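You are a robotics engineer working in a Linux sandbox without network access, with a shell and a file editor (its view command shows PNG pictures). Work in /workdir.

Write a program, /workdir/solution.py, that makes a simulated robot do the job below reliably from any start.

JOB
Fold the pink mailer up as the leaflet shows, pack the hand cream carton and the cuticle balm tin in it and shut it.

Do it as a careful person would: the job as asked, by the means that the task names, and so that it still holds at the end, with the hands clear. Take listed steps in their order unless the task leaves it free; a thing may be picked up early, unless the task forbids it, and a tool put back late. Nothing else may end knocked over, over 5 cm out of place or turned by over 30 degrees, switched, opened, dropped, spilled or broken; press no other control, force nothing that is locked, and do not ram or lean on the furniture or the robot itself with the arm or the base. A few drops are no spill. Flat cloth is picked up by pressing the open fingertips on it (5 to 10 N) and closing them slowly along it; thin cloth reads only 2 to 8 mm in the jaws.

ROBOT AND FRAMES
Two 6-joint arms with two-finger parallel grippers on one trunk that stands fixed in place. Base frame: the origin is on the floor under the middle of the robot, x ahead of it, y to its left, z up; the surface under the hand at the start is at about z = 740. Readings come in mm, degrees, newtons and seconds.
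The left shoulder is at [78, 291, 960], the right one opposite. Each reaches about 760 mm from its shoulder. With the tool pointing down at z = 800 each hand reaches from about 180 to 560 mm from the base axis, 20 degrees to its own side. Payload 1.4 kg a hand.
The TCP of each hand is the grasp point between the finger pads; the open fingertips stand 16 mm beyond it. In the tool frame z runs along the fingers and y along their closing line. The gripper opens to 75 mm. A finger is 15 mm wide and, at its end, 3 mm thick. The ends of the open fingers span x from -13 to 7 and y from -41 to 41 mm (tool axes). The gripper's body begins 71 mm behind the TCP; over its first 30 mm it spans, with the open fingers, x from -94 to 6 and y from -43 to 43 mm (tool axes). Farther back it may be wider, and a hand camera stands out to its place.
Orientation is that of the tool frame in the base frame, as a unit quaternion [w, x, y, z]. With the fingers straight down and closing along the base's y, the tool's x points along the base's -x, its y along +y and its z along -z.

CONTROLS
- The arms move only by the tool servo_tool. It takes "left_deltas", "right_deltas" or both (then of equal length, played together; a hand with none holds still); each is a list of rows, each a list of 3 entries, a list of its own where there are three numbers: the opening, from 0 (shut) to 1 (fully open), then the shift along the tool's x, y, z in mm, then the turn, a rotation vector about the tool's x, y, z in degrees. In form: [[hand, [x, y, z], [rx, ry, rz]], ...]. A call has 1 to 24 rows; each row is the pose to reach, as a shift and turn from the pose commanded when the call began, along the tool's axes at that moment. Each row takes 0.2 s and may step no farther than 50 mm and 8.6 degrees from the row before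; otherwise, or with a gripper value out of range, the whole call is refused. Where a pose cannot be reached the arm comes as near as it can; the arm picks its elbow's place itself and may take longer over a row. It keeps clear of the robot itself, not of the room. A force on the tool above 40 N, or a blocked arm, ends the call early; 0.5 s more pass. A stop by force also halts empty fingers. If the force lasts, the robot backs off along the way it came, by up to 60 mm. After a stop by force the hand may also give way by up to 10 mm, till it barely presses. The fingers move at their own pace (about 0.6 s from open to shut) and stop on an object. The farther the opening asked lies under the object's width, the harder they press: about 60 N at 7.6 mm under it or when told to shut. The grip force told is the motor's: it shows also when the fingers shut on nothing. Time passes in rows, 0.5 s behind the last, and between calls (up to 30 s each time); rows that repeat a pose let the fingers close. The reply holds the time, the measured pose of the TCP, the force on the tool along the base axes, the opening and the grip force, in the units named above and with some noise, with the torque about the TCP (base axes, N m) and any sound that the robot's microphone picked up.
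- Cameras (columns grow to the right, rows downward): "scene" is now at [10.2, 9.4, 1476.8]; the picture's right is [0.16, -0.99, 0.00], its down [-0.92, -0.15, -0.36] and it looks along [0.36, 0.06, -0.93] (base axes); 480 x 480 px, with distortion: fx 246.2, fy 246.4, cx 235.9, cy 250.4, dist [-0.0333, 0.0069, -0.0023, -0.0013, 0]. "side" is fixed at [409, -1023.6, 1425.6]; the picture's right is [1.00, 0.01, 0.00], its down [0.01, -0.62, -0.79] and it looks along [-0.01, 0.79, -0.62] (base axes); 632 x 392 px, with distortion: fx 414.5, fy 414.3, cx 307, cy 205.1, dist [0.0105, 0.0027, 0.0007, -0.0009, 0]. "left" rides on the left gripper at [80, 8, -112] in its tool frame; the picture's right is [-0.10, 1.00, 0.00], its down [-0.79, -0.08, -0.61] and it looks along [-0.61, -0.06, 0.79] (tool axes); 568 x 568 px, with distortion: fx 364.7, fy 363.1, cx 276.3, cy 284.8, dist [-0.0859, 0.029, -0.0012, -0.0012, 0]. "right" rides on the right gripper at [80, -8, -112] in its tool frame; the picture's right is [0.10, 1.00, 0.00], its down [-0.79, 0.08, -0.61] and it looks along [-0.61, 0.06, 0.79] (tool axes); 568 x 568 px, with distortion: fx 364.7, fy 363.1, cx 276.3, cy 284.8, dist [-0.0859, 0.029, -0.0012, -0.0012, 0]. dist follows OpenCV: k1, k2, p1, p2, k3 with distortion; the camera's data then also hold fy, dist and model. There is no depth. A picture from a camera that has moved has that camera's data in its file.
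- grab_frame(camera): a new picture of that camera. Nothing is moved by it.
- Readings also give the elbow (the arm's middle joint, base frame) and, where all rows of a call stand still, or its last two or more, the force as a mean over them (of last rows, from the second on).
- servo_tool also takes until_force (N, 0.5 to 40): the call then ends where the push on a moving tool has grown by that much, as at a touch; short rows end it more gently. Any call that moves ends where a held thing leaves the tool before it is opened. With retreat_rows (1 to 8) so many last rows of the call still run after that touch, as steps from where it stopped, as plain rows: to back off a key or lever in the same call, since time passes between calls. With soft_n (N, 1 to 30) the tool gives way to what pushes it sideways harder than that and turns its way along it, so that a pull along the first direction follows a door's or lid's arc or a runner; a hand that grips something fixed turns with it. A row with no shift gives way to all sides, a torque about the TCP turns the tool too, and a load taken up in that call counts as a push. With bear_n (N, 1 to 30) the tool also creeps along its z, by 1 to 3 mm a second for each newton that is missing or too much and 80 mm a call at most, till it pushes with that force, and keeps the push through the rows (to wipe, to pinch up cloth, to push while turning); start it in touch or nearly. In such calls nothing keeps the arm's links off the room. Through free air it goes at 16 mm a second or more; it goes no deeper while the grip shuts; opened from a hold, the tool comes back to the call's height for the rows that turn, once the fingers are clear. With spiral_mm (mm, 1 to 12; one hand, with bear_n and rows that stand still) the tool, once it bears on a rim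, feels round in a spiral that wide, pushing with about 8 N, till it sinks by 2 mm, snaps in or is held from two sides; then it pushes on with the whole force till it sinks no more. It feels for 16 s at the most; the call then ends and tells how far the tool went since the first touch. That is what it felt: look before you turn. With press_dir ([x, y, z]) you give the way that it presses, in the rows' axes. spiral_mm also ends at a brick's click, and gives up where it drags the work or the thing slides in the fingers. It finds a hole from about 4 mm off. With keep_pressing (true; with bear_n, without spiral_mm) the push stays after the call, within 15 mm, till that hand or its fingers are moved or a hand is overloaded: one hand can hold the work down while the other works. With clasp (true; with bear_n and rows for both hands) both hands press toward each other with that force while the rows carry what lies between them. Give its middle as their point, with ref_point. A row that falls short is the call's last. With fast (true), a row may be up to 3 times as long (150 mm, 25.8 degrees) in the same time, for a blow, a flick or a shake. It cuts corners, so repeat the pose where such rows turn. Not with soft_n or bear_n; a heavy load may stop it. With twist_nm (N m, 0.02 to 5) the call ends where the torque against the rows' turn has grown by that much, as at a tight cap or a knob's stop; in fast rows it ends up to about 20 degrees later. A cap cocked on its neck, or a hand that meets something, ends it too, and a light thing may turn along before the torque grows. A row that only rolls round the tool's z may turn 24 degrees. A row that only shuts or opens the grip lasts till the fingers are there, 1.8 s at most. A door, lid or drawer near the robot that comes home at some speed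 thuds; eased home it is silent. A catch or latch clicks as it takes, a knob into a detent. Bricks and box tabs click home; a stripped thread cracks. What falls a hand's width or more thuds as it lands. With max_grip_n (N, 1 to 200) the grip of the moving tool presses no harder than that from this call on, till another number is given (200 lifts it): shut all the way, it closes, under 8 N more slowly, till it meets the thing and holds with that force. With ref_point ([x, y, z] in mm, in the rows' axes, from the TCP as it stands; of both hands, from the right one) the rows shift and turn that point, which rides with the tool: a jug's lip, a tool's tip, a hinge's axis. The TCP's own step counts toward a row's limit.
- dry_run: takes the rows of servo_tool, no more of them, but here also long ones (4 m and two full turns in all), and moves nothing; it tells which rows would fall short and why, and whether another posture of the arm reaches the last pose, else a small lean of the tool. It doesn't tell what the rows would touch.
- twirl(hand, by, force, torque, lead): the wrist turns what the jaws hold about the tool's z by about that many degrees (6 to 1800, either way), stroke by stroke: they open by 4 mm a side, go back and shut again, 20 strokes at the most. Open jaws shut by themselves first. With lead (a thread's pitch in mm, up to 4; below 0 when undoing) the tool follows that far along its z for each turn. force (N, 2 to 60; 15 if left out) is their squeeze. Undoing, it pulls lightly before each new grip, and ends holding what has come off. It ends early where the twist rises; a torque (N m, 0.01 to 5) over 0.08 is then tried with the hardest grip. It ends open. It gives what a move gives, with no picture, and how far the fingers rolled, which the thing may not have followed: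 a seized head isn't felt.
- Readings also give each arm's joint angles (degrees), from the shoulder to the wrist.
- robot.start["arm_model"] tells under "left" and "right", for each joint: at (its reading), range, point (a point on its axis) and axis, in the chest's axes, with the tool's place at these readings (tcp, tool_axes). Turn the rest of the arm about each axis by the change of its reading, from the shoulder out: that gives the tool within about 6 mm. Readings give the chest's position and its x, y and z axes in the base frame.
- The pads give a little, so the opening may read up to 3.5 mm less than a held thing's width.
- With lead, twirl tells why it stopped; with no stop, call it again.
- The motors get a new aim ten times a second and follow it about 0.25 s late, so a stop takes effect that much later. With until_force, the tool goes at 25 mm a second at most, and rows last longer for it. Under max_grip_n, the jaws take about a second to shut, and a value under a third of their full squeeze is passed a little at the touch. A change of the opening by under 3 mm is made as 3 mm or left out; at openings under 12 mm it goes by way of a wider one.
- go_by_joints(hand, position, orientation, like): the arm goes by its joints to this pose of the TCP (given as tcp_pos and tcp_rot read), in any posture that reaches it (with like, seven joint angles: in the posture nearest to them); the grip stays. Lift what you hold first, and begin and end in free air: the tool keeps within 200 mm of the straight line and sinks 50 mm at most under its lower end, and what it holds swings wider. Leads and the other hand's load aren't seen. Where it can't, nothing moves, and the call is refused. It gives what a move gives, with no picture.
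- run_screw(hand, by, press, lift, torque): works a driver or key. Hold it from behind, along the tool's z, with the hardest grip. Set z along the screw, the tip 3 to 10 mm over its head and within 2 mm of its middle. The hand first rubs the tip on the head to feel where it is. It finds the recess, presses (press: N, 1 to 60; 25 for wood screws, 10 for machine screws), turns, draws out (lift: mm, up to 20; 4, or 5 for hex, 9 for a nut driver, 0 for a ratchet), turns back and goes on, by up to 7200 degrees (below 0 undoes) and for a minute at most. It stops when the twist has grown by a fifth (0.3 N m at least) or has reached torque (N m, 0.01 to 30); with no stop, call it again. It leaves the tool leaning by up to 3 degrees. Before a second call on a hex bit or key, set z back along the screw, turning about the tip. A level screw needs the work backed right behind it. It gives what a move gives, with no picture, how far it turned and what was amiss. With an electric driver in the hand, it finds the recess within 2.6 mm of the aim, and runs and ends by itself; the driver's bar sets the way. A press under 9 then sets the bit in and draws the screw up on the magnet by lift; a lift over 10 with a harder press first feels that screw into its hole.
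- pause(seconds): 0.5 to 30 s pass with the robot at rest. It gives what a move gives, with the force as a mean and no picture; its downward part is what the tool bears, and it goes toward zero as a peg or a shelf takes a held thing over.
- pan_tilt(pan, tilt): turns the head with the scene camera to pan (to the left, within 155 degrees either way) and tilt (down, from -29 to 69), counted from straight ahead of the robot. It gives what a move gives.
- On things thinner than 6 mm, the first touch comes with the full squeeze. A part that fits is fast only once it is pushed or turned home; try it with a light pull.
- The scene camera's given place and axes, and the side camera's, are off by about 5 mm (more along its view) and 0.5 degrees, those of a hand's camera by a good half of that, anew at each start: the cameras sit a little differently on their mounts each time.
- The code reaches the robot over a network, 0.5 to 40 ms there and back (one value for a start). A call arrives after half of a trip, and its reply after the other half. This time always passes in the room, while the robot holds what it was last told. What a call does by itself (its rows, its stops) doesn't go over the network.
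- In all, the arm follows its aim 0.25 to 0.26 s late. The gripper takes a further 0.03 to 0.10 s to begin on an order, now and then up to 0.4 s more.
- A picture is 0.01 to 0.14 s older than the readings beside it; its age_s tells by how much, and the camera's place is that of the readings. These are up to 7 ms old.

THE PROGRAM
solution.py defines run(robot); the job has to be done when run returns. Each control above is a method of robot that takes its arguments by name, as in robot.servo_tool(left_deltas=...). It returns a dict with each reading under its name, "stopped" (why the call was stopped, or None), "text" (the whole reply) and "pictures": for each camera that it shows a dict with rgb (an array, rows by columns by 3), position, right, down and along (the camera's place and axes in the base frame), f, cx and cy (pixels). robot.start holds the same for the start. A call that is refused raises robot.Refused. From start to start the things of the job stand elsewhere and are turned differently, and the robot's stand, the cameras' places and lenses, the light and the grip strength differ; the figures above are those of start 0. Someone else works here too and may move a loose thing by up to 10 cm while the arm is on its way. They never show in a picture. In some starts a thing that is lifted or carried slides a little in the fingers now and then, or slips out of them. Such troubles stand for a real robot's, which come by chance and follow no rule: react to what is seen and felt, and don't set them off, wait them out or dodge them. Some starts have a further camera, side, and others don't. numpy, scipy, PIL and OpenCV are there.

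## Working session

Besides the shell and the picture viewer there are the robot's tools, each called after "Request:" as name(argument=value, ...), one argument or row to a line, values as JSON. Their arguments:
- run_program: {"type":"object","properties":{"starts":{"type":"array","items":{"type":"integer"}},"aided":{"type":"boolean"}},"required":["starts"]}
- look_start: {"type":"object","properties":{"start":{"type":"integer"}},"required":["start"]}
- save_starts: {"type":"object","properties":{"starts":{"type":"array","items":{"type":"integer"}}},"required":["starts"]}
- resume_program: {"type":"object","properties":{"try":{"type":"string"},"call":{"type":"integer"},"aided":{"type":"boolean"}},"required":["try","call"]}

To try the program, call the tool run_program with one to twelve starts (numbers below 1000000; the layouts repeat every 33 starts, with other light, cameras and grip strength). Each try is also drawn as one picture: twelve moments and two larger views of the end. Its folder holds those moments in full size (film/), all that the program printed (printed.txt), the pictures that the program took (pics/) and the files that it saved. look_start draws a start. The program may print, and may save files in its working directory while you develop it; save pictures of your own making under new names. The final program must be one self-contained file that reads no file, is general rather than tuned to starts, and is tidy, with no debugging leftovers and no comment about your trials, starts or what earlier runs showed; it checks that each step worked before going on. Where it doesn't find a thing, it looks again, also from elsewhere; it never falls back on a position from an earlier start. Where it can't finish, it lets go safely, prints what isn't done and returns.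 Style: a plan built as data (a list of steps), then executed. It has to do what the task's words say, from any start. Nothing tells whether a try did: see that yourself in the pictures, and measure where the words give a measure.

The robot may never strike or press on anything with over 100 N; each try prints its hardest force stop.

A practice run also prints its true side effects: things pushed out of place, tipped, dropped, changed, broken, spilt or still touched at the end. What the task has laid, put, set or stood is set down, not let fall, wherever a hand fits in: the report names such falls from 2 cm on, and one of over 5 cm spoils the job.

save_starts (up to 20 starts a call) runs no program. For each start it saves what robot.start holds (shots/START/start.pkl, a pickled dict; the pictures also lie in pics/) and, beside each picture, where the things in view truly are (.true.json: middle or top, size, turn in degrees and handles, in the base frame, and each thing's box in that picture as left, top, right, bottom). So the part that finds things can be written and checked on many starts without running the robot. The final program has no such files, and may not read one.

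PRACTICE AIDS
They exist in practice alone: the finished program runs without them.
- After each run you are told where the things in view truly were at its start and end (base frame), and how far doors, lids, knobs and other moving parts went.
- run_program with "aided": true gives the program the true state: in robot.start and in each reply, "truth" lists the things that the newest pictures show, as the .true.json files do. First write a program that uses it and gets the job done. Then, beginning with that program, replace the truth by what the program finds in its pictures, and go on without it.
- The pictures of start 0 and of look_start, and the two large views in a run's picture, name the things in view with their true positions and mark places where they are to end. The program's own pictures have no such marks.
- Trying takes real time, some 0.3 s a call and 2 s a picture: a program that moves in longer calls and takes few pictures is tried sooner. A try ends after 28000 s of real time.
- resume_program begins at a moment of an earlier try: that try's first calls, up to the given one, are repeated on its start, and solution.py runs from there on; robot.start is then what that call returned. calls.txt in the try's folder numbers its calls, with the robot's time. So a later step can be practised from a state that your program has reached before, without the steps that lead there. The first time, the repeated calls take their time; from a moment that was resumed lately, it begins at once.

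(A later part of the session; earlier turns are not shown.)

Request:
run_program(
  starts=[91,92,94,95,96,97,98,100,102,104,105,106],
)

```text
start 91: the program ran to its end; ended at 1171 s after 642 calls; force stops 0; side effects: none; picture: runs/112_start91/film.png
truly, at the start (base frame, mm): pink mailer middle [443.0, 91.0, 741.0], turned -116.0 degrees; hand cream carton middle [478.0, 398.0, 750.0], turned -25.0 degrees; pink mailer inside top [446.0, 89.0, 743.0], turned -116.0 degrees; cuticle balm tin middle [442.0, -282.0, 749.0], turned -103.0 degrees; pink mailer front wall middle [364.0, 129.0, 741.0], turned to 0.0 degrees (shut 90.0, open 0.0); pink mailer right front ear middle [314.0, 25.0, 741.0], turned to -0.0 degrees (shut 90.0, open 0.0); pink mailer left front ear middle [415.0, 232.0, 741.0], turned to -0.0 degrees (shut 90.0, open 0.0); pink mailer right outer wall middle [388.0, -22.0, 741.0], turned to -0.0 degrees (shut 90.0, open 0.0); pink mailer left outer wall middle [497.0, 203.0, 741.0], turned to -0.0 degrees (shut 90.0, open 0.0); pink mailer right wall top middle [373.0, -53.0, 741.0], turned to 0.0 degrees (shut 90.0, open 0.0); pink mailer left wall top middle [513.0, 235.0, 741.0], turned to 0.0 degrees (shut 90.0, open 0.0); pink mailer right inner wall middle [358.0, -84.0, 741.0], turned to 0.0 degrees (shut 90.0, open 0.0); pink mailer back wall middle [522.0, 52.0, 741.0], turned to -0.0 degrees (shut 90.0, open 0.0); pink mailer left inner wall middle [528.0, 265.0, 741.0], turned to 0.0 degrees (shut 90.0, open 0.0); pink mailer right back ear middle [470.0, -50.0, 741.0], turned to 0.0 degrees (shut 90.0, open 0.0); pink mailer left back ear middle [571.0, 156.0, 741.0], turned to 0.0 degrees (shut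 90.0, open 0.0)
truly, at the end (base frame, mm): pink mailer middle [432.0, 8.0, 741.0], turned -88.0 degrees; hand cream carton middle [429.0, 42.0, 753.0], turned 1.0 degrees; pink mailer inside top [436.0, 8.0, 743.0], turned -88.0 degrees; cuticle balm tin middle [428.0, -18.0, 752.0], turned -105.0 degrees
truly, parts that move: pink mailer front wall turns from 90 (shut) to 0 (open) degrees: 0 at the start, 0 to 138.2 on the way, 89.4 at the end; pink mailer right front ear turns from 90 (shut) to 0 (open) degrees: -0 at the start, -4.8 to 150 on the way, 89.5 at the end; pink mailer left front ear turns from 90 (shut) to 0 (open) degrees: -0 at the start, -4.8 to 146.5 on the way, 89.5 at the end; pink mailer right outer wall turns from 90 (shut) to 0 (open) degrees: -0 at the start, -0.2 to 90.5 on the way, 89.6 at the end; pink mailer left outer wall turns from 90 (shut) to 0 (open) degrees: -0 at the start, -0.4 to 90.4 on the way, 89.6 at the end; pink mailer right wall top turns from 90 (shut) to 0 (open) degrees: 0 at the start, -3.3 to 94.9 on the way, 92.7 at the end; pink mailer left wall top turns from 90 (shut) to 0 (open) degrees: 0 at the start, -2.9 to 92.5 on the way, 90.7 at the end; pink mailer right inner wall turns from 90 (shut) to 0 (open) degrees: 0 at the start, -0.1 to 137.7 on the way, 86.6 at the end
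pack the hand cream carton: the grip missed the hand cream carton
pack the hand cream carton: the hand cream carton lies elsewhere than it was seen

start 92: the program ran to its end; ended at 1158 s after 629 calls; force stops 2, the hardest at 40 N; side effects: none; picture: runs/112_start92/film.png
truly, at the start (base frame, mm): pink mailer middle [451.0, 128.0, 741.0], turned -108.0 degrees; hand cream carton middle [432.0, 459.0, 750.0], turned 73.0 degrees; pink mailer inside top [454.0, 127.0, 743.0], turned -108.0 degrees; cuticle balm tin middle [405.0, -201.0, 749.0], turned -147.0 degrees; pink mailer right front ear middle [332.0, 47.0, 741.0], turned to -0.0 degrees (shut 90.0, open 0.0); pink mailer left front ear middle [404.0, 265.0, 741.0], turned to -0.0 degrees (shut 90.0, open 0.0); pink mailer front wall middle [367.0, 156.0, 741.0], turned to 0.0 degrees (shut 90.0, open 0.0); pink mailer right inner wall middle [390.0, -56.0, 741.0], turned to 0.0 degrees (shut 90.0, open 0.0); pink mailer right wall top middle [400.0, -23.0, 741.0], turned to 0.0 degrees (shut 90.0, open 0.0); pink mailer right outer wall middle [411.0, 10.0, 741.0], turned to -0.0 degrees (shut 90.0, open 0.0); pink mailer left outer wall middle [490.0, 247.0, 741.0], turned to -0.0 degrees (shut 90.0, open 0.0); pink mailer left wall top middle [501.0, 280.0, 741.0], turned to 0.0 degrees (shut 90.0, open 0.0); pink mailer left inner wall middle [512.0, 313.0, 741.0], turned to 0.0 degrees (shut 90.0, open 0.0); pink mailer right back ear middle [497.0, -8.0, 741.0], turned to 0.0 degrees (shut 90.0, open 0.0); pink mailer left back ear middle [569.0, 210.0, 741.0], turned to 0.0 degrees (shut 90.0, open 0.0); pink mailer back wall middle [534.0, 101.0, 741.0], turned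 to -0.0 degrees (shut 90.0, open 0.0)
truly, at the end (base frame, mm): pink mailer middle [455.0, 15.0, 741.0], turned -86.0 degrees; cuticle balm tin middle [456.0, -12.0, 752.0], turned -162.0 degrees
truly, parts that move: pink mailer right front ear turns from 90 (shut) to 0 (open) degrees: -0 at the start, -6.2 to 150.1 on the way, 89.5 at the end; pink mailer left front ear turns from 90 (shut) to 0 (open) degrees: -0 at the start, -6.2 to 149.9 on the way, 89.5 at the end; pink mailer front wall turns from 90 (shut) to 0 (open) degrees: 0 at the start, 0 to 139.1 on the way, 89.3 at the end; pink mailer right inner wall turns from 90 (shut) to 0 (open) degrees: 0 at the start, 0 to 138 on the way, 86.4 at the end; pink mailer right wall top turns from 90 (shut) to 0 (open) degrees: 0 at the start, -2.7 to 94.9 on the way, 92.9 at the end; pink mailer right outer wall turns from 90 (shut) to 0 (open) degrees: -0 at the start, -0.1 to 90.5 on the way, 89.6 at the end; pink mailer left outer wall turns from 90 (shut) to 0 (open) degrees: -0 at the start, -0.1 to 90.4 on the way, 89.6 at the end; pink mailer left wall top turns from 90 (shut) to 0 (open) degrees: 0 at the start, -3.1 to 86.9 on the way, 84.7 at the end

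start 94: the program ran to its end; ended at 1280 s after 716 calls; force stops 0; side effects: none; picture: runs/112_start94/film.png
truly, at the start (base frame, mm): pink mailer middle [454.0, 17.0, 741.0], turned -60.0 degrees; hand cream carton middle [680.0, 358.0, 750.0], turned -60.0 degrees; pink mailer inside top [458.0, 19.0, 743.0], turned -60.0 degrees; cuticle balm tin middle [566.0, -309.0, 749.0], turned -163.0 degrees; pink mailer left inner wall middle [357.0, 185.0, 741.0], turned to 0.0 degrees (shut 90.0, open 0.0); pink mailer left wall top middle [374.0, 156.0, 741.0], turned to 0.0 degrees (shut 90.0, open 0.0); pink mailer right front ear middle [437.0, -126.0, 741.0], turned to -0.0 degrees (shut 90.0, open 0.0); pink mailer left outer wall middle [392.0, 125.0, 741.0], turned to -0.0 degrees (shut 90.0, open 0.0); pink mailer left back ear middle [472.0, 160.0, 741.0], turned to 0.0 degrees (shut 90.0, open 0.0)
truly, at the end (base frame, mm): pink mailer middle [466.0, -4.0, 741.0], turned -86.0 degrees; hand cream carton middle [460.0, 29.0, 753.0], turned 4.0 degrees; pink mailer inside top [470.0, -4.0, 743.0], turned -86.0 degrees; cuticle balm tin middle [467.0, -32.0, 752.0], turned -159.0 degrees
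truly, parts that move: pink mailer left inner wall turns from 90 (shut) to 0 (open) degrees: 0 at the start, 0 to 130.7 on the way, 97.3 at the end; pink mailer left wall top turns from 90 (shut) to 0 (open) degrees: 0 at the start, -2.6 to 84 on the way, 82 at the end; pink mailer right front ear turns from 90 (shut) to 0 (open) degrees: -0 at the start, -3.7 to 149.7 on the way, 89.5 at the end; pink mailer left outer wall turns from 90 (shut) to 0 (open) degrees: -0 at the start, -1.2 to 90.4 on the way, 89.6 at the end; pink mailer left back ear turns from 90 (shut) to 0 (open) degrees: 0 at the start, -16.5 to 144.7 on the way, 89.5 at the end; pink mailer left lid wing turns from 90 (shut) to 0 (open) degrees: 0 at the start, -0.1 to 165.2 on the way, 98 at the end; pink mailer lid turns from 90 (shut) to 0 (open) degrees: -0 at the start, -5.2 to 91.5 on the way, 91.5 at the end; pink mailer tuck flap turns from 90 (shut) to 0 (open) degrees: -0 at the start, -0 to 115.6 on the way, 88.1 at the end

start 95: the program ran to its end; ended at 1269 s after 687 calls; force stops 0; side effects: none; picture: runs/112_start95/film.png
truly, at the start (base frame, mm): pink mailer middle [429.0, 98.0, 741.0], turned -79.0 degrees; hand cream carton middle [581.0, 365.0, 750.0], turned 95.0 degrees; pink mailer inside top [433.0, 98.0, 743.0], turned -79.0 degrees; cuticle balm tin middle [341.0, -161.0, 749.0], turned -153.0 degrees; pink mailer right front ear middle [366.0, -32.0, 741.0], turned to -0.0 degrees (shut 90.0, open 0.0); pink mailer front wall middle [343.0, 81.0, 741.0], turned to 0.0 degrees (shut 90.0, open 0.0); pink mailer right outer wall middle [453.0, -25.0, 741.0], turned to -0.0 degrees (shut 90.0, open 0.0); pink mailer right wall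 top middle [460.0, -59.0, 741.0], turned to 0.0 degrees (shut 90.0, open 0.0); pink mailer right inner wall middle [466.0, -93.0, 741.0], turned to 0.0 degrees (shut 90.0, open 0.0); pink mailer left front ear middle [322.0, 194.0, 741.0], turned to -0.0 degrees (shut 90.0, open 0.0); pink mailer right back ear middle [536.0, 2.0, 741.0], turned to 0.0 degrees (shut 90.0, open 0.0); pink mailer left inner wall middle [392.0, 288.0, 741.0], turned to 0.0 degrees (shut 90.0, open 0.0); pink mailer back wall middle [515.0, 115.0, 741.0], turned to -0.0 degrees (shut 90.0, open 0.0); pink mailer left outer wall middle [405.0, 220.0, 741.0], turned to -0.0 degrees (shut 90.0, open 0.0); pink mailer left wall top middle [398.0, 255.0, 741.0], turned to 0.0 degrees (shut 90.0, open 0.0); pink mailer left back ear middle [492.0, 227.0, 741.0], turned to 0.0 degrees (shut 90.0, open 0.0)
truly, at the end (base frame, mm): pink mailer middle [422.0, 18.0, 741.0], turned -91.0 degrees; hand cream carton middle [421.0, 53.0, 753.0], turned -1.0 degrees; pink mailer inside top [426.0, 18.0, 743.0], turned -91.0 degrees
truly, parts that move: pink mailer right front ear turns from 90 (shut) to 0 (open) degrees: -0 at the start, -6.3 to 149.6 on the way, 89.5 at the end; pink mailer front wall turns from 90 (shut) to 0 (open) degrees: 0 at the start, 0 to 139.1 on the way, 89.3 at the end; pink mailer right outer wall turns from 90 (shut) to 0 (open) degrees: -0 at the start, -0.2 to 90.4 on the way, 89.6 at the end; pink mailer right wall top turns from 90 (shut) to 0 (open) degrees: 0 at the start, -2.9 to 93.9 on the way, 92.4 at the end; pink mailer right inner wall turns from 90 (shut) to 0 (open) degrees: 0 at the start, 0 to 138 on the way, 86.9 at the end; pink mailer left front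 ear turns from 90 (shut) to 0 (open) degrees: -0 at the start, -6.3 to 146.9 on the way, 89.5 at the end; pink mailer right back ear turns from 90 (shut) to 0 (open) degrees: 0 at the start, -15.1 to 145.2 on the way, 89.5 at the end; pink mailer left inner wall turns from 90 (shut) to 0 (open) degrees: 0 at the start, 0 to 132.4 on the way, 96 at the end

start 96: the program ran to its end; ended at 1094 s after 637 calls; force stops 1, the hardest at 40 N; side effects: ac box on the floor; ac cream on the floor; picture: runs/112_start96/film.png
truly, at the start (base frame, mm): pink mailer middle [485.0, -23.0, 741.0], turned 136.0 degrees; hand cream carton middle [438.0, 234.0, 750.0], turned 102.0 degrees; pink mailer inside top [483.0, -26.0, 743.0], turned 136.0 degrees; cuticle balm tin middle [371.0, -339.0, 749.0], turned -117.0 degrees; pink mailer lid middle [364.0, -149.0, 741.0], turned to -0.0 degrees (shut 90.0, open 0.0); pink mailer tuck flap middle [307.0, -208.0, 741.0], turned to -0.0 degrees (shut 90.0, open 0.0); pink mailer right lid wing middle [288.0, -76.0, 741.0], turned to 0.0 degrees (shut 90.0, open 0.0); pink mailer back wall middle [424.0, -87.0, 741.0], turned to -0.0 degrees (shut 90.0, open 0.0); pink mailer right back ear middle [342.0, -6.0, 741.0], turned to 0.0 degrees (shut 90.0, open 0.0); pink mailer left lid wing middle [439.0, -222.0, 741.0], turned to 0.0 degrees (shut 90.0, open 0.0); pink mailer left back ear middle [508.0, -165.0, 741.0], turned to 0.0 degrees (shut 90.0, open 0.0); pink mailer right outer wall middle [395.0, 64.0, 741.0], turned to -0.0 degrees (shut 90.0, open 0.0); pink mailer right wall top middle [370.0, 88.0, 741.0], turned to 0.0 degrees (shut 90.0, open 0.0); pink mailer right inner wall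 middle [346.0, 112.0, 741.0], turned to 0.0 degrees (shut 90.0, open 0.0); pink mailer left outer wall middle [575.0, -110.0, 741.0], turned to -0.0 degrees (shut 90.0, open 0.0); pink mailer left wall top middle [600.0, -134.0, 741.0], turned to 0.0 degrees (shut 90.0, open 0.0)
truly, at the end (base frame, mm): pink mailer middle [170.0, -309.0, 58.0], turned -104.0 degrees; hand cream carton middle [334.0, -480.0, 12.0], turned -54.0 degrees; pink mailer inside top [171.0, -310.0, 54.0], turned -104.0 degrees; cuticle balm tin middle [472.0, -258.0, 765.0], turned -161.0 degrees
truly, parts that move: pink mailer lid turns from 90 (shut) to 0 (open) degrees: -0 at the start, -1 to 8.4 on the way, 0.1 at the end; pink mailer tuck flap turns from 90 (shut) to 0 (open) degrees: -0 at the start, -0 to 61 on the way, 28.4 at the end; pink mailer right lid wing turns from 90 (shut) to 0 (open) degrees: 0 at the start, -0.9 to 0.4 on the way, -0.9 at the end; pink mailer back wall turns from 90 (shut) to 0 (open) degrees: -0 at the start, -0.4 to 141.1 on the way, 90.8 at the end; pink mailer right back ear turns from 90 (shut) to 0 (open) degrees: 0 at the start, -10.3 to 144.5 on the way, 89.5 at the end; pink mailer left lid wing turns from 90 (shut) to 0 (open) degrees: 0 at the start, -1.3 to 0.9 on the way, -1.3 at the end; pink mailer left back ear turns from 90 (shut) to 0 (open) degrees: 0 at the start, -12.2 to 145.2 on the way, 89.5 at the end; pink mailer right outer wall turns from 90 (shut) to 0 (open) degrees: -0 at the start, -0.2 to 90.5 on the way, 89.6 at the end
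lay the blank sideways: stopped in row 24 (left hand): the force on the tool passed its limit at 40 N (the readings are from after the stop); the commanded pose is now the measured one
pack the cuticle balm tin: stopped in row 8 (right hand): the held thing left the tool; the commanded pose is now the measured one
put the cuticle balm tin aside: the mailer is not where it was seen
put the cuticle balm tin aside: the mailer is not where it was seen
put the cuticle balm tin aside: the mailer is not where it was seen
after "put the cuticle balm tin aside": the mailer is not seen as expected
Stopped: the left hand cannot reach [328. 229. 940.]. Not done: pack the cuticle balm tin; fold the left wing; fold the right wing; stand the lid up; fold the tuck flap; bend the lid forwards; shut the lid.

start 97: the program ran to its end; ended at 1199 s after 672 calls; force stops 1, the hardest at 40 N; side effects: none; picture: runs/112_start97/film.png
truly, at the start (base frame, mm): pink mailer middle [402.0, -100.0, 741.0], turned -87.0 degrees; hand cream carton middle [422.0, 283.0, 750.0], turned -98.0 degrees; pink mailer inside top [406.0, -100.0, 743.0], turned -87.0 degrees; cuticle balm tin middle [566.0, -281.0, 749.0], turned 94.0 degrees; pink mailer left front ear middle [309.0, 10.0, 741.0], turned to -0.0 degrees (shut 90.0, open 0.0); pink mailer left inner wall middle [391.0, 94.0, 741.0], turned to 0.0 degrees (shut 90.0, open 0.0); pink mailer left wall top middle [393.0, 59.0, 741.0], turned to 0.0 degrees (shut 90.0, open 0.0); pink mailer left outer wall middle [395.0, 25.0, 741.0], turned to -0.0 degrees (shut 90.0, open 0.0); pink mailer front wall middle [315.0, -105.0, 741.0], turned to 0.0 degrees (shut 90.0, open 0.0); pink mailer left back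 ear middle [482.0, 20.0, 741.0], turned to 0.0 degrees (shut 90.0, open 0.0); pink mailer right inner wall middle [414.0, -294.0, 741.0], turned to 0.0 degrees (shut 90.0, open 0.0); pink mailer right front ear middle [323.0, -220.0, 741.0], turned to -0.0 degrees (shut 90.0, open 0.0); pink mailer right wall top middle [412.0, -260.0, 741.0], turned to 0.0 degrees (shut 90.0, open 0.0); pink mailer back wall middle [491.0, -95.0, 741.0], turned to -0.0 degrees (shut 90.0, open 0.0); pink mailer right outer wall middle [410.0, -225.0, 741.0], turned to -0.0 degrees (shut 90.0, open 0.0); pink mailer left lid wing middle [571.0, 15.0, 741.0], turned to 0.0 degrees (shut 90.0, open 0.0)
truly, at the end (base frame, mm): pink mailer middle [442.0, 6.0, 741.0], turned -89.0 degrees; hand cream carton middle [438.0, 40.0, 753.0], turned -180.0 degrees; pink mailer inside top [446.0, 6.0, 743.0], turned -89.0 degrees; cuticle balm tin middle [443.0, -19.0, 752.0], turned 93.0 degrees
truly, parts that move: pink mailer left front ear turns from 90 (shut) to 0 (open) degrees: -0 at the start, -7.1 to 148.6 on the way, 89.5 at the end; pink mailer left inner wall turns from 90 (shut) to 0 (open) degrees: 0 at the start, 0 to 129.4 on the way, 89.7 at the end; pink mailer left wall top turns from 90 (shut) to 0 (open) degrees: 0 at the start, -2.8 to 91.6 on the way, 89.7 at the end; pink mailer left outer wall turns from 90 (shut) to 0 (open) degrees: -0 at the start, -0.1 to 90.4 on the way, 89.6 at the end; pink mailer front wall turns from 90 (shut) to 0 (open) degrees: 0 at the start, 0 to 139.9 on the way, 89.3 at the end; pink mailer left back ear turns from 90 (shut) to 0 (open) degrees: 0 at the start, -12.3 to 145.9 on the way, 89.5 at the end; pink mailer right inner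 wall turns from 90 (shut) to 0 (open) degrees: 0 at the start, 0 to 136.3 on the way, 86.2 at the end; pink mailer right front ear turns from 90 (shut) to 0 (open) degrees: -0 at the start, -7.1 to 147.6 on the way, 89.5 at the end
raise the back wall: stopped in row 9 (right hand): the force on the tool passed its limit at 40 N (the readings are from after the stop); the commanded pose is now the measured one

start 98: the program ran to its end; ended at 1190 s after 676 calls; force stops 0; side effects: none; picture: runs/112_start98/film.png
truly, at the start (base frame, mm): pink mailer middle [424.0, -32.0, 741.0], turned -81.0 degrees; hand cream carton middle [510.0, 248.0, 750.0], turned -178.0 degrees; pink mailer inside top [427.0, -32.0, 743.0], turned -81.0 degrees; cuticle balm tin middle [547.0, -325.0, 749.0], turned -139.0 degrees; pink mailer left inner wall middle [393.0, 159.0, 741.0], turned to 0.0 degrees (shut 90.0, open 0.0); pink mailer left wall top middle [399.0, 125.0, 741.0], turned to 0.0 degrees (shut 90.0, open 0.0); pink mailer right inner wall middle [454.0, -224.0, 741.0], turned to 0.0 degrees (shut 90.0, open 0.0); pink mailer right front ear middle [356.0, -159.0, 741.0], turned to -0.0 degrees (shut 90.0, open 0.0); pink mailer right wall top middle [448.0, -190.0, 741.0], turned to 0.0 degrees (shut 90.0, open 0.0); pink mailer left outer wall middle [404.0, 91.0, 741.0], turned to -0.0 degrees (shut 90.0, open 0.0)
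truly, at the end (base frame, mm): pink mailer middle [434.0, -1.0, 741.0], turned -89.0 degrees; hand cream carton middle [432.0, 32.0, 753.0], turned -179.0 degrees; pink mailer inside top [438.0, -1.0, 743.0], turned -89.0 degrees; cuticle balm tin middle [433.0, -26.0, 752.0], turned -137.0 degrees
truly, parts that move: pink mailer left inner wall turns from 90 (shut) to 0 (open) degrees: 0 at the start, 0 to 131.6 on the way, 97.9 at the end; pink mailer left wall top turns from 90 (shut) to 0 (open) degrees: 0 at the start, -3.1 to 83.3 on the way, 81.4 at the end; pink mailer right inner wall turns from 90 (shut) to 0 (open) degrees: 0 at the start, 0 to 136.3 on the way, 86.7 at the end; pink mailer right front ear turns from 90 (shut) to 0 (open) degrees: -0 at the start, -6.7 to 151.5 on the way, 89.5 at the end; pink mailer right wall top turns from 90 (shut) to 0 (open) degrees: 0 at the start, -3.1 to 93.9 on the way, 92.7 at the end; pink mailer left outer wall turns from 90 (shut) to 0 (open) degrees: -0 at the start, -0.1 to 90.4 on the way, 89.6 at the end; pink mailer left lid wing turns from 90 (shut) to 0 (open) degrees: 0 at the start, 0 to 161 on the way, 95.4 at the end; pink mailer left back ear turns from 90 (shut) to 0 (open) degrees: 0 at the start, -13.4 to 144.4 on the way, 89.5 at the end

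start 100: the program ran to its end; ended at 1199 s after 637 calls; force stops 1, the hardest at 40 N; side effects: none; picture: runs/112_start100/film.png
truly, at the start (base frame, mm): pink mailer middle [389.0, 54.0, 741.0], turned -93.0 degrees; hand cream carton middle [630.0, 233.0, 750.0], turned 1.0 degrees; pink mailer inside top [393.0, 54.0, 743.0], turned -93.0 degrees; cuticle balm tin middle [442.0, -331.0, 749.0], turned 108.0 degrees; pink mailer right front ear middle [297.0, -57.0, 741.0], turned to -0.0 degrees (shut 90.0, open 0.0); pink mailer right inner wall middle [380.0, -140.0, 741.0], turned to 0.0 degrees (shut 90.0, open 0.0); pink mailer right wall top middle [382.0, -106.0, 741.0], turned to 0.0 degrees (shut 90.0, open 0.0); pink mailer right outer wall middle [383.0, -71.0, 741.0], turned to -0.0 degrees (shut 90.0, open 0.0); pink mailer right back ear middle [470.0, -65.0, 741.0], turned to 0.0 degrees (shut 90.0, open 0.0); pink mailer front wall middle [301.0, 58.0, 741.0], turned to 0.0 degrees (shut 90.0, open 0.0); pink mailer back wall middle [477.0, 50.0, 741.0], turned to -0.0 degrees (shut 90.0, open 0.0); pink mailer right lid wing middle [559.0, -59.0, 741.0], turned to 0.0 degrees (shut 90.0, open 0.0); pink mailer left inner wall middle [398.0, 248.0, 741.0], turned to 0.0 degrees (shut 90.0, open 0.0); pink mailer left wall top middle [396.0, 214.0, 741.0], turned to 0.0 degrees (shut 90.0, open 0.0); pink mailer left front ear middle [308.0, 173.0, 741.0], turned to -0.0 degrees (shut 90.0, open 0.0); pink mailer lid middle [563.0, 46.0, 741.0], turned to -0.0 degrees (shut 90.0, open 0.0)
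truly, at the end (base frame, mm): pink mailer middle [432.0, 7.0, 741.0], turned -90.0 degrees; hand cream carton middle [433.0, 38.0, 753.0], turned 3.0 degrees; pink mailer inside top [436.0, 7.0, 743.0], turned -90.0 degrees; cuticle balm tin middle [429.0, -20.0, 752.0], turned 113.0 degrees
truly, parts that move: pink mailer right front ear turns from 90 (shut) to 0 (open) degrees: -0 at the start, -5.1 to 146.8 on the way, 89.5 at the end; pink mailer right inner wall turns from 90 (shut) to 0 (open) degrees: 0 at the start, 0 to 137.1 on the way, 87.2 at the end; pink mailer right wall top turns from 90 (shut) to 0 (open) degrees: 0 at the start, -3.1 to 93.5 on the way, 92.2 at the end; pink mailer right outer wall turns from 90 (shut) to 0 (open) degrees: -0 at the start, -0.2 to 90.5 on the way, 89.6 at the end; pink mailer right back ear turns from 90 (shut) to 0 (open) degrees: 0 at the start, -13.3 to 145.2 on the way, 89.5 at the end; pink mailer front wall turns from 90 (shut) to 0 (open) degrees: 0 at the start, 0 to 138.4 on the way, 89.3 at the end; pink mailer back wall turns from 90 (shut) to 0 (open) degrees: -0 at the start, -0.1 to 142.5 on the way, 90.9 at the end; pink mailer right lid wing turns from 90 (shut) to 0 (open) degrees: 0 at the start, 0 to 160.1 on the way, 95 at the end
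lift the front wall: stopped in row 11 (right hand): the force on the tool passed its limit at 40 N (the readings are from after the stop); the commanded pose is now the measured one

start 102: the program ran to its end; ended at 1217 s after 680 calls; force stops 1, the hardest at 40 N; side effects: none; picture: runs/112_start102/film.png
truly, at the start (base frame, mm): pink mailer middle [443.0, 228.0, 741.0], turned -180.0 degrees; hand cream carton middle [481.0, 438.0, 750.0], turned -85.0 degrees; pink mailer inside top [443.0, 224.0, 743.0], turned -180.0 degrees; cuticle balm tin middle [474.0, -142.0, 749.0], turned 23.0 degrees; pink mailer right front ear middle [328.0, 315.0, 741.0], turned to -0.0 degrees (shut 90.0, open 0.0); pink mailer front wall middle [443.0, 316.0, 741.0], turned to 0.0 degrees (shut 90.0, open 0.0); pink mailer right outer wall middle [318.0, 228.0, 741.0], turned to -0.0 degrees (shut 90.0, open 0.0); pink mailer right wall top middle [283.0, 228.0, 741.0], turned to -0.0 degrees (shut 90.0, open 0.0); pink mailer right inner wall middle [249.0, 227.0, 741.0], turned to -0.0 degrees (shut 90.0, open 0.0); pink mailer left front ear middle [558.0, 316.0, 741.0], turned to -0.0 degrees (shut 90.0, open 0.0); pink mailer right back ear middle [329.0, 141.0, 741.0], turned to 0.0 degrees (shut 90.0, open 0.0); pink mailer back wall middle [444.0, 140.0, 741.0], turned to -0.0 degrees (shut 90.0, open 0.0); pink mailer left outer wall middle [568.0, 229.0, 741.0], turned to -0.0 degrees (shut 90.0, open 0.0); pink mailer left wall top middle [603.0, 229.0, 741.0], turned to 0.0 degrees (shut 90.0, open 0.0); pink mailer left back ear middle [559.0, 142.0, 741.0], turned to 0.0 degrees (shut 90.0, open 0.0); pink mailer right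 lid wing middle [339.0, 53.0, 741.0], turned to 0.0 degrees (shut 90.0, open 0.0)
truly, at the end (base frame, mm): pink mailer middle [428.0, 2.0, 741.0], turned -90.0 degrees; hand cream carton middle [427.0, 36.0, 753.0], turned 179.0 degrees; pink mailer inside top [432.0, 2.0, 743.0], turned -90.0 degrees; cuticle balm tin middle [427.0, -26.0, 752.0], turned 4.0 degrees
truly, parts that move: pink mailer right front ear turns from 90 (shut) to 0 (open) degrees: -0 at the start, -6.1 to 149.3 on the way, 89.5 at the end; pink mailer front wall turns from 90 (shut) to 0 (open) degrees: 0 at the start, 0 to 139 on the way, 89.4 at the end; pink mailer right outer wall turns from 90 (shut) to 0 (open) degrees: -0 at the start, -0.2 to 90.4 on the way, 89.6 at the end; pink mailer right wall top turns from 90 (shut) to 0 (open) degrees: -0 at the start, -3.2 to 93.6 on the way, 92.5 at the end; pink mailer right inner wall turns from 90 (shut) to 0 (open) degrees: -0 at the start, -0 to 137.3 on the way, 86.9 at the end; pink mailer left front ear turns from 90 (shut) to 0 (open) degrees: -0 at the start, -6.1 to 150.1 on the way, 89.5 at the end; pink mailer right back ear turns from 90 (shut) to 0 (open) degrees: 0 at the start, -13.6 to 145 on the way, 89.5 at the end; pink mailer back wall turns from 90 (shut) to 0 (open) degrees: -0 at the start, -0.4 to 142.7 on the way, 90.9 at the end

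start 104: the program ran to its end; ended at 1178 s after 648 calls; force stops 0; side effects: none; picture: runs/112_start104/film.png
truly, at the start (base frame, mm): pink mailer middle [439.0, -165.0, 741.0], turned -1.0 degrees; hand cream carton middle [407.0, 254.0, 750.0], turned -150.0 degrees; pink mailer inside top [439.0, -161.0, 743.0], turned -1.0 degrees; cuticle balm tin middle [431.0, -373.0, 749.0], turned 137.0 degrees; pink mailer left lid wing middle [337.0, 11.0, 741.0], turned to 0.0 degrees (shut 90.0, open 0.0); pink mailer left back ear middle [325.0, -77.0, 741.0], turned to 0.0 degrees (shut 90.0, open 0.0); pink mailer lid middle [442.0, 9.0, 741.0], turned to -0.0 degrees (shut 90.0, open 0.0); pink mailer tuck flap middle [443.0, 92.0, 741.0], turned to -0.0 degrees (shut 90.0, open 0.0); pink mailer left wall top middle [279.0, -162.0, 741.0], turned to 0.0 degrees (shut 90.0, open 0.0); pink mailer back wall middle [440.0, -77.0, 741.0], turned to -0.0 degrees (shut 90.0, open 0.0); pink mailer left inner wall middle [245.0, -162.0, 741.0], turned to 0.0 degrees (shut 90.0, open 0.0); pink mailer left outer wall middle [314.0, -163.0, 741.0], turned to -0.0 degrees (shut 90.0, open 0.0); pink mailer right lid wing middle [547.0, 8.0, 741.0], turned to 0.0 degrees (shut 90.0, open 0.0); pink mailer left front ear middle [323.0, -250.0, 741.0], turned to -0.0 degrees (shut 90.0, open 0.0); pink mailer right back ear middle [555.0, -80.0, 741.0], turned to 0.0 degrees (shut 90.0, open 0.0); pink mailer front wall middle [438.0, -253.0, 741.0], turned to 0.0 degrees (shut 90.0, open 0.0)
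truly, at the end (base frame, mm): pink mailer middle [454.0, 16.0, 741.0], turned -87.0 degrees; hand cream carton middle [450.0, 49.0, 753.0], turned -176.0 degrees; pink mailer inside top [458.0, 16.0, 743.0], turned -87.0 degrees; cuticle balm tin middle [454.0, -10.0, 752.0], turned 152.0 degrees
truly, parts that move: pink mailer left lid wing turns from 90 (shut) to 0 (open) degrees: 0 at the start, 0 to 159.3 on the way, 94.2 at the end; pink mailer left back ear turns from 90 (shut) to 0 (open) degrees: 0 at the start, -11.6 to 144.1 on the way, 89.5 at the end; pink mailer lid turns from 90 (shut) to 0 (open) degrees: -0 at the start, -5.8 to 91.5 on the way, 91.5 at the end; pink mailer tuck flap turns from 90 (shut) to 0 (open) degrees: -0 at the start, -0.4 to 120.6 on the way, 88.1 at the end; pink mailer left wall top turns from 90 (shut) to 0 (open) degrees: 0 at the start, -2.9 to 91.4 on the way, 89.1 at the end; pink mailer back wall turns from 90 (shut) to 0 (open) degrees: -0 at the start, -0.3 to 141.7 on the way, 90.9 at the end; pink mailer left inner wall turns from 90 (shut) to 0 (open) degrees: 0 at the start, 0 to 130 on the way, 90.2 at the end; pink mailer left outer wall turns from 90 (shut) to 0 (open) degrees: -0 at the start, -0.1 to 90.4 on the way, 89.6 at the end

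start 105: the program ran to its end; ended at 1175 s after 638 calls; force stops 0; side effects: none; picture: runs/112_start105/film.png
truly, at the start (base frame, mm): pink mailer middle [371.0, -17.0, 741.0], turned -124.0 degrees; hand cream carton middle [377.0, 272.0, 750.0], turned -167.0 degrees; pink mailer inside top [374.0, -19.0, 743.0], turned -124.0 degrees; cuticle balm tin middle [476.0, -301.0, 749.0], turned 98.0 degrees; pink mailer left front ear middle [364.0, 127.0, 741.0], turned to -0.0 degrees (shut 90.0, open 0.0); pink mailer right back ear middle [378.0, -161.0, 741.0], turned to 0.0 degrees (shut 90.0, open 0.0); pink mailer left wall top middle [461.0, 115.0, 741.0], turned to 0.0 degrees (shut 90.0, open 0.0); pink mailer left outer wall middle [441.0, 86.0, 741.0], turned to -0.0 degrees (shut 90.0, open 0.0); pink mailer right wall top middle [281.0, -149.0, 741.0], turned to 0.0 degrees (shut 90.0, open 0.0); pink mailer left inner wall middle [480.0, 143.0, 741.0], turned to 0.0 degrees (shut 90.0, open 0.0); pink mailer right inner wall middle [262.0, -178.0, 741.0], turned to 0.0 degrees (shut 90.0, open 0.0); pink mailer right outer wall middle [301.0, -121.0, 741.0], turned to -0.0 degrees (shut 90.0, open 0.0); pink mailer right lid wing middle [457.0, -202.0, 741.0], turned to 0.0 degrees (shut 90.0, open 0.0); pink mailer front wall middle [299.0, 32.0, 741.0], turned to 0.0 degrees (shut 90.0, open 0.0); pink mailer back wall middle [444.0, -67.0, 741.0], turned to -0.0 degrees (shut 90.0, open 0.0); pink mailer right front ear middle [235.0, -64.0, 741.0], turned to -0.0 degrees (shut 90.0, open 0.0)
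truly, at the end (base frame, mm): pink mailer middle [440.0, -13.0, 741.0], turned -88.0 degrees; hand cream carton middle [435.0, 20.0, 753.0], turned -179.0 degrees; pink mailer inside top [444.0, -13.0, 743.0], turned -88.0 degrees; cuticle balm tin middle [436.0, -40.0, 752.0], turned 102.0 degrees
truly, parts that move: pink mailer left front ear turns from 90 (shut) to 0 (open) degrees: -0 at the start, -6.2 to 149.3 on the way, 89.5 at the end; pink mailer right back ear turns from 90 (shut) to 0 (open) degrees: 0 at the start, -12.8 to 144.2 on the way, 89.5 at the end; pink mailer left wall top turns from 90 (shut) to 0 (open) degrees: 0 at the start, -3.2 to 86.7 on the way, 85.2 at the end; pink mailer left outer wall turns from 90 (shut) to 0 (open) degrees: -0 at the start, -0.1 to 90.4 on the way, 89.6 at the end; pink mailer right wall top turns from 90 (shut) to 0 (open) degrees: 0 at the start, -3.1 to 92.7 on the way, 91.1 at the end; pink mailer left inner wall turns from 90 (shut) to 0 (open) degrees: 0 at the start, 0 to 132.5 on the way, 94.1 at the end; pink mailer right inner wall turns from 90 (shut) to 0 (open) degrees: 0 at the start, 0 to 137.3 on the way, 88.3 at the end; pink mailer right outer wall turns from 90 (shut) to 0 (open) degrees: -0 at the start, -0.2 to 90.5 on the way, 89.6 at the end

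start 106: the program ran to its end; ended at 1213 s after 678 calls; force stops 0; side effects: none; picture: runs/112_start106/film.png
truly, at the start (base frame, mm): pink mailer middle [459.0, -76.0, 741.0], turned 25.0 degrees; hand cream carton middle [701.0, 196.0, 750.0], turned 177.0 degrees; pink mailer inside top [457.0, -72.0, 743.0], turned 25.0 degrees; cuticle balm tin middle [585.0, -236.0, 749.0], turned -21.0 degrees; pink mailer left front ear middle [392.0, -204.0, 741.0], turned to -0.0 degrees (shut 90.0, open 0.0); pink mailer tuck flap middle [349.0, 156.0, 741.0], turned to -0.0 degrees (shut 90.0, open 0.0); pink mailer left inner wall middle [284.0, -159.0, 741.0], turned to -0.0 degrees (shut 90.0, open 0.0); pink mailer left wall top middle [315.0, -145.0, 741.0], turned to -0.0 degrees (shut 90.0, open 0.0); pink mailer left outer wall middle [346.0, -130.0, 741.0], turned to -0.0 degrees (shut 90.0, open 0.0); pink mailer right lid wing middle [479.0, 127.0, 741.0], turned to 0.0 degrees (shut 90.0, open 0.0)
truly, at the end (base frame, mm): pink mailer middle [443.0, 6.0, 741.0], turned -91.0 degrees; hand cream carton middle [438.0, 35.0, 753.0], turned -179.0 degrees; pink mailer inside top [447.0, 6.0, 743.0], turned -91.0 degrees; cuticle balm tin middle [443.0, -20.0, 752.0], turned -31.0 degrees
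truly, parts that move: pink mailer left front ear turns from 90 (shut) to 0 (open) degrees: -0 at the start, -4 to 148.9 on the way, 89.5 at the end; pink mailer tuck flap turns from 90 (shut) to 0 (open) degrees: -0 at the start, -0 to 115.7 on the way, 88.1 at the end; pink mailer left inner wall turns from 90 (shut) to 0 (open) degrees: -0 at the start, -0 to 132.4 on the way, 90 at the end; pink mailer left wall top turns from 90 (shut) to 0 (open) degrees: -0 at the start, -2.9 to 91.1 on the way, 89.3 at the end; pink mailer left outer wall turns from 90 (shut) to 0 (open) degrees: -0 at the start, -1.7 to 90.5 on the way, 89.6 at the end; pink mailer right lid wing turns from 90 (shut) to 0 (open) degrees: 0 at the start, 0 to 163 on the way, 96.9 at the end; pink mailer lid turns from 90 (shut) to 0 (open) degrees: -0 at the start, -5.3 to 91.5 on the way, 91.5 at the end; pink mailer right back ear turns from 90 (shut) to 0 (open) degrees: 0 at the start, -14 to 144.1 on the way, 89.5 at the end
```

```bash
cd /workdir && cat runs/112_start96/printed.txt | head -40; ls runs/112_start96 runs/112_start96/film; ls runs/112_start96/pics | wc -l; wc -l runs/112_start96/calls.txt; tail -150 runs/112_start96/calls.txt | cut -c1-170
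```

```text
lay the blank sideways: stopped in row 24 (left hand): the force on the tool passed its limit at 40 N (the readings are from after the stop); the commanded pose is now the measured one
pack the cuticle balm tin: stopped in row 8 (right hand): the held thing left the tool; the commanded pose is now the measured one
put the cuticle balm tin aside: the mailer is not where it was seen
put the cuticle balm tin aside: the mailer is not where it was seen
put the cuticle balm tin aside: the mailer is not where it was seen
after "put the cuticle balm tin aside": the mailer is not seen as expected
Stopped: the left hand cannot reach [328. 229. 940.]. Not done: pack the cuticle balm tin; fold the left wing; fold the right wing; stand the lid up; fold the tuck flap; bend the lid forwards; shut the lid.
runs/112_start96:
calls.txt
film
film.png
pics
printed.txt
solution.py

runs/112_start96/film:
00_0s.png
01_72s.png
02_169s.png
03_267s.png
04_420s.png
05_505s.png
06_704s.png
07_830s.png
08_938s.png
09_1020s.png
10_1062s.png
11_1094s.png
328
637 runs/112_start96/calls.txt
488 860.9 s servo_tool
489 861.7 s go_by_joints
490 862.4 s go_by_joints
491 863.8 s servo_tool
492 865.1 s servo_tool
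493 866.2 s servo_tool
494 867.0 s go_by_joints
495 867.7 s go_by_joints
496 870.6 s servo_tool
497 872.8 s servo_tool
498 874.9 s servo_tool
499 880.9 s servo_tool
500 882.4 s servo_tool
501 885.6 s servo_tool
502 885.6 s grab_frame
503 885.6 s grab_frame
504 885.7 s grab_frame
505 886.4 s go_by_joints
506 887.2 s go_by_joints
507 891.5 s servo_tool
508 891.5 s grab_frame
509 893.6 s servo_tool
510 894.4 s servo_tool
511 895.1 s servo_tool
512 895.8 s servo_tool
513 896.6 s servo_tool
514 899.6 s servo_tool
515 903.9 s servo_tool
516 904.8 s servo_tool
517 905.5 s servo_tool
518 906.2 s servo_tool
519 907.0 s servo_tool
520 911.4 s servo_tool
521 913.8 s servo_tool
522 916.6 s servo_tool
523 917.9 s servo_tool
524 919.1 s servo_tool
525 919.8 s go_by_joints
526 920.6 s go_by_joints
527 923.5 s servo_tool
528 925.6 s servo_tool
529 927.6 s servo_tool
530 933.7 s servo_tool
531 935.1 s servo_tool
532 938.3 s servo_tool
533 938.4 s grab_frame
534 938.4 s grab_frame
535 938.4 s grab_frame
536 939.2 s go_by_joints
537 940.0 s go_by_joints
538 944.8 s servo_tool
539 944.8 s grab_frame
540 947.1 s servo_tool
541 948.0 s servo_tool
542 948.8 s servo_tool
543 949.6 s servo_tool
544 950.3 s servo_tool
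545 951.1 s servo_tool
546 952.0 s servo_tool
547 952.8 s servo_tool
548 953.5 s servo_tool
549 954.3 s servo_tool
550 955.0 s servo_tool
551 957.8 s servo_tool
552 961.0 s servo_tool
553 964.6 s servo_tool
554 964.6 s grab_frame
555 966.3 s servo_tool
556 967.0 s servo_tool
557 967.8 s servo_tool
558 968.5 s servo_tool
559 969.2 s servo_tool
560 970.6 s servo_tool
561 971.3 s servo_tool
562 972.0 s servo_tool
563 973.4 s servo_tool
564 974.9 s servo_tool
565 976.5 s servo_tool
566 980.2 s servo_tool
567 980.3 s grab_frame
568 982.5 s servo_tool
569 982.5 s grab_frame
570 982.5 s grab_frame
571 982.6 s grab_frame
572 983.4 s go_by_joints
573 984.1 s go_by_joints
574 989.0 s servo_tool
575 989.0 s grab_frame
576 991.2 s servo_tool
577 992.2 s servo_tool
578 992.9 s servo_tool
579 993.8 s servo_tool
580 994.7 s servo_tool
581 995.5 s servo_tool
582 998.2 s servo_tool
583 1001.3 s servo_tool
584 1004.0 s servo_tool
585 1004.7 s go_by_joints
586 1005.5 s go_by_joints
587 1006.6 s servo_tool
588 1007.8 s servo_tool
589 1009.1 s servo_tool
590 1012.5 s servo_tool
591 1012.5 s grab_frame
592 1012.6 s grab_frame
593 1012.6 s grab_frame
594 1013.4 s go_by_joints
595 1014.1 s go_by_joints
596 1019.5 s servo_tool
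597 1019.5 s grab_frame
598 1024.8 s servo_tool
599 1024.8 s grab_frame
600 1026.2 s servo_tool
601 1027.5 s servo_tool
602 1028.8 s servo_tool
603 1033.4 s servo_tool
604 1033.4 s grab_frame
605 1033.5 s grab_frame
606 1033.5 s grab_frame
607 1034.3 s go_by_joints
608 1035.0 s go_by_joints
609 1040.2 s servo_tool
610 1040.2 s grab_frame
611 1045.4 s servo_tool
612 1045.5 s grab_frame
613 1046.9 s servo_tool
614 1048.0 s servo_tool
615 1049.4 s servo_tool
616 1054.0 s servo_tool
617 1054.0 s grab_frame
618 1054.0 s grab_frame
619 1054.1 s grab_frame
620 1054.8 s go_by_joints
621 1055.6 s go_by_joints
622 1062.0 s servo_tool
623 1062.0 s grab_frame
624 1067.4 s servo_tool
625 1067.4 s grab_frame
626 1068.8 s servo_tool
627 1070.0 s servo_tool
628 1071.4 s servo_tool
629 1076.1 s servo_tool
630 1076.2 s grab_frame
631 1076.2 s grab_frame
632 1076.2 s grab_frame
633 1077.0 s go_by_joints
634 1077.8 s go_by_joints
635 1085.9 s servo_tool
636 1085.9 s grab_frame
637 1094.5 s servo_tool
```

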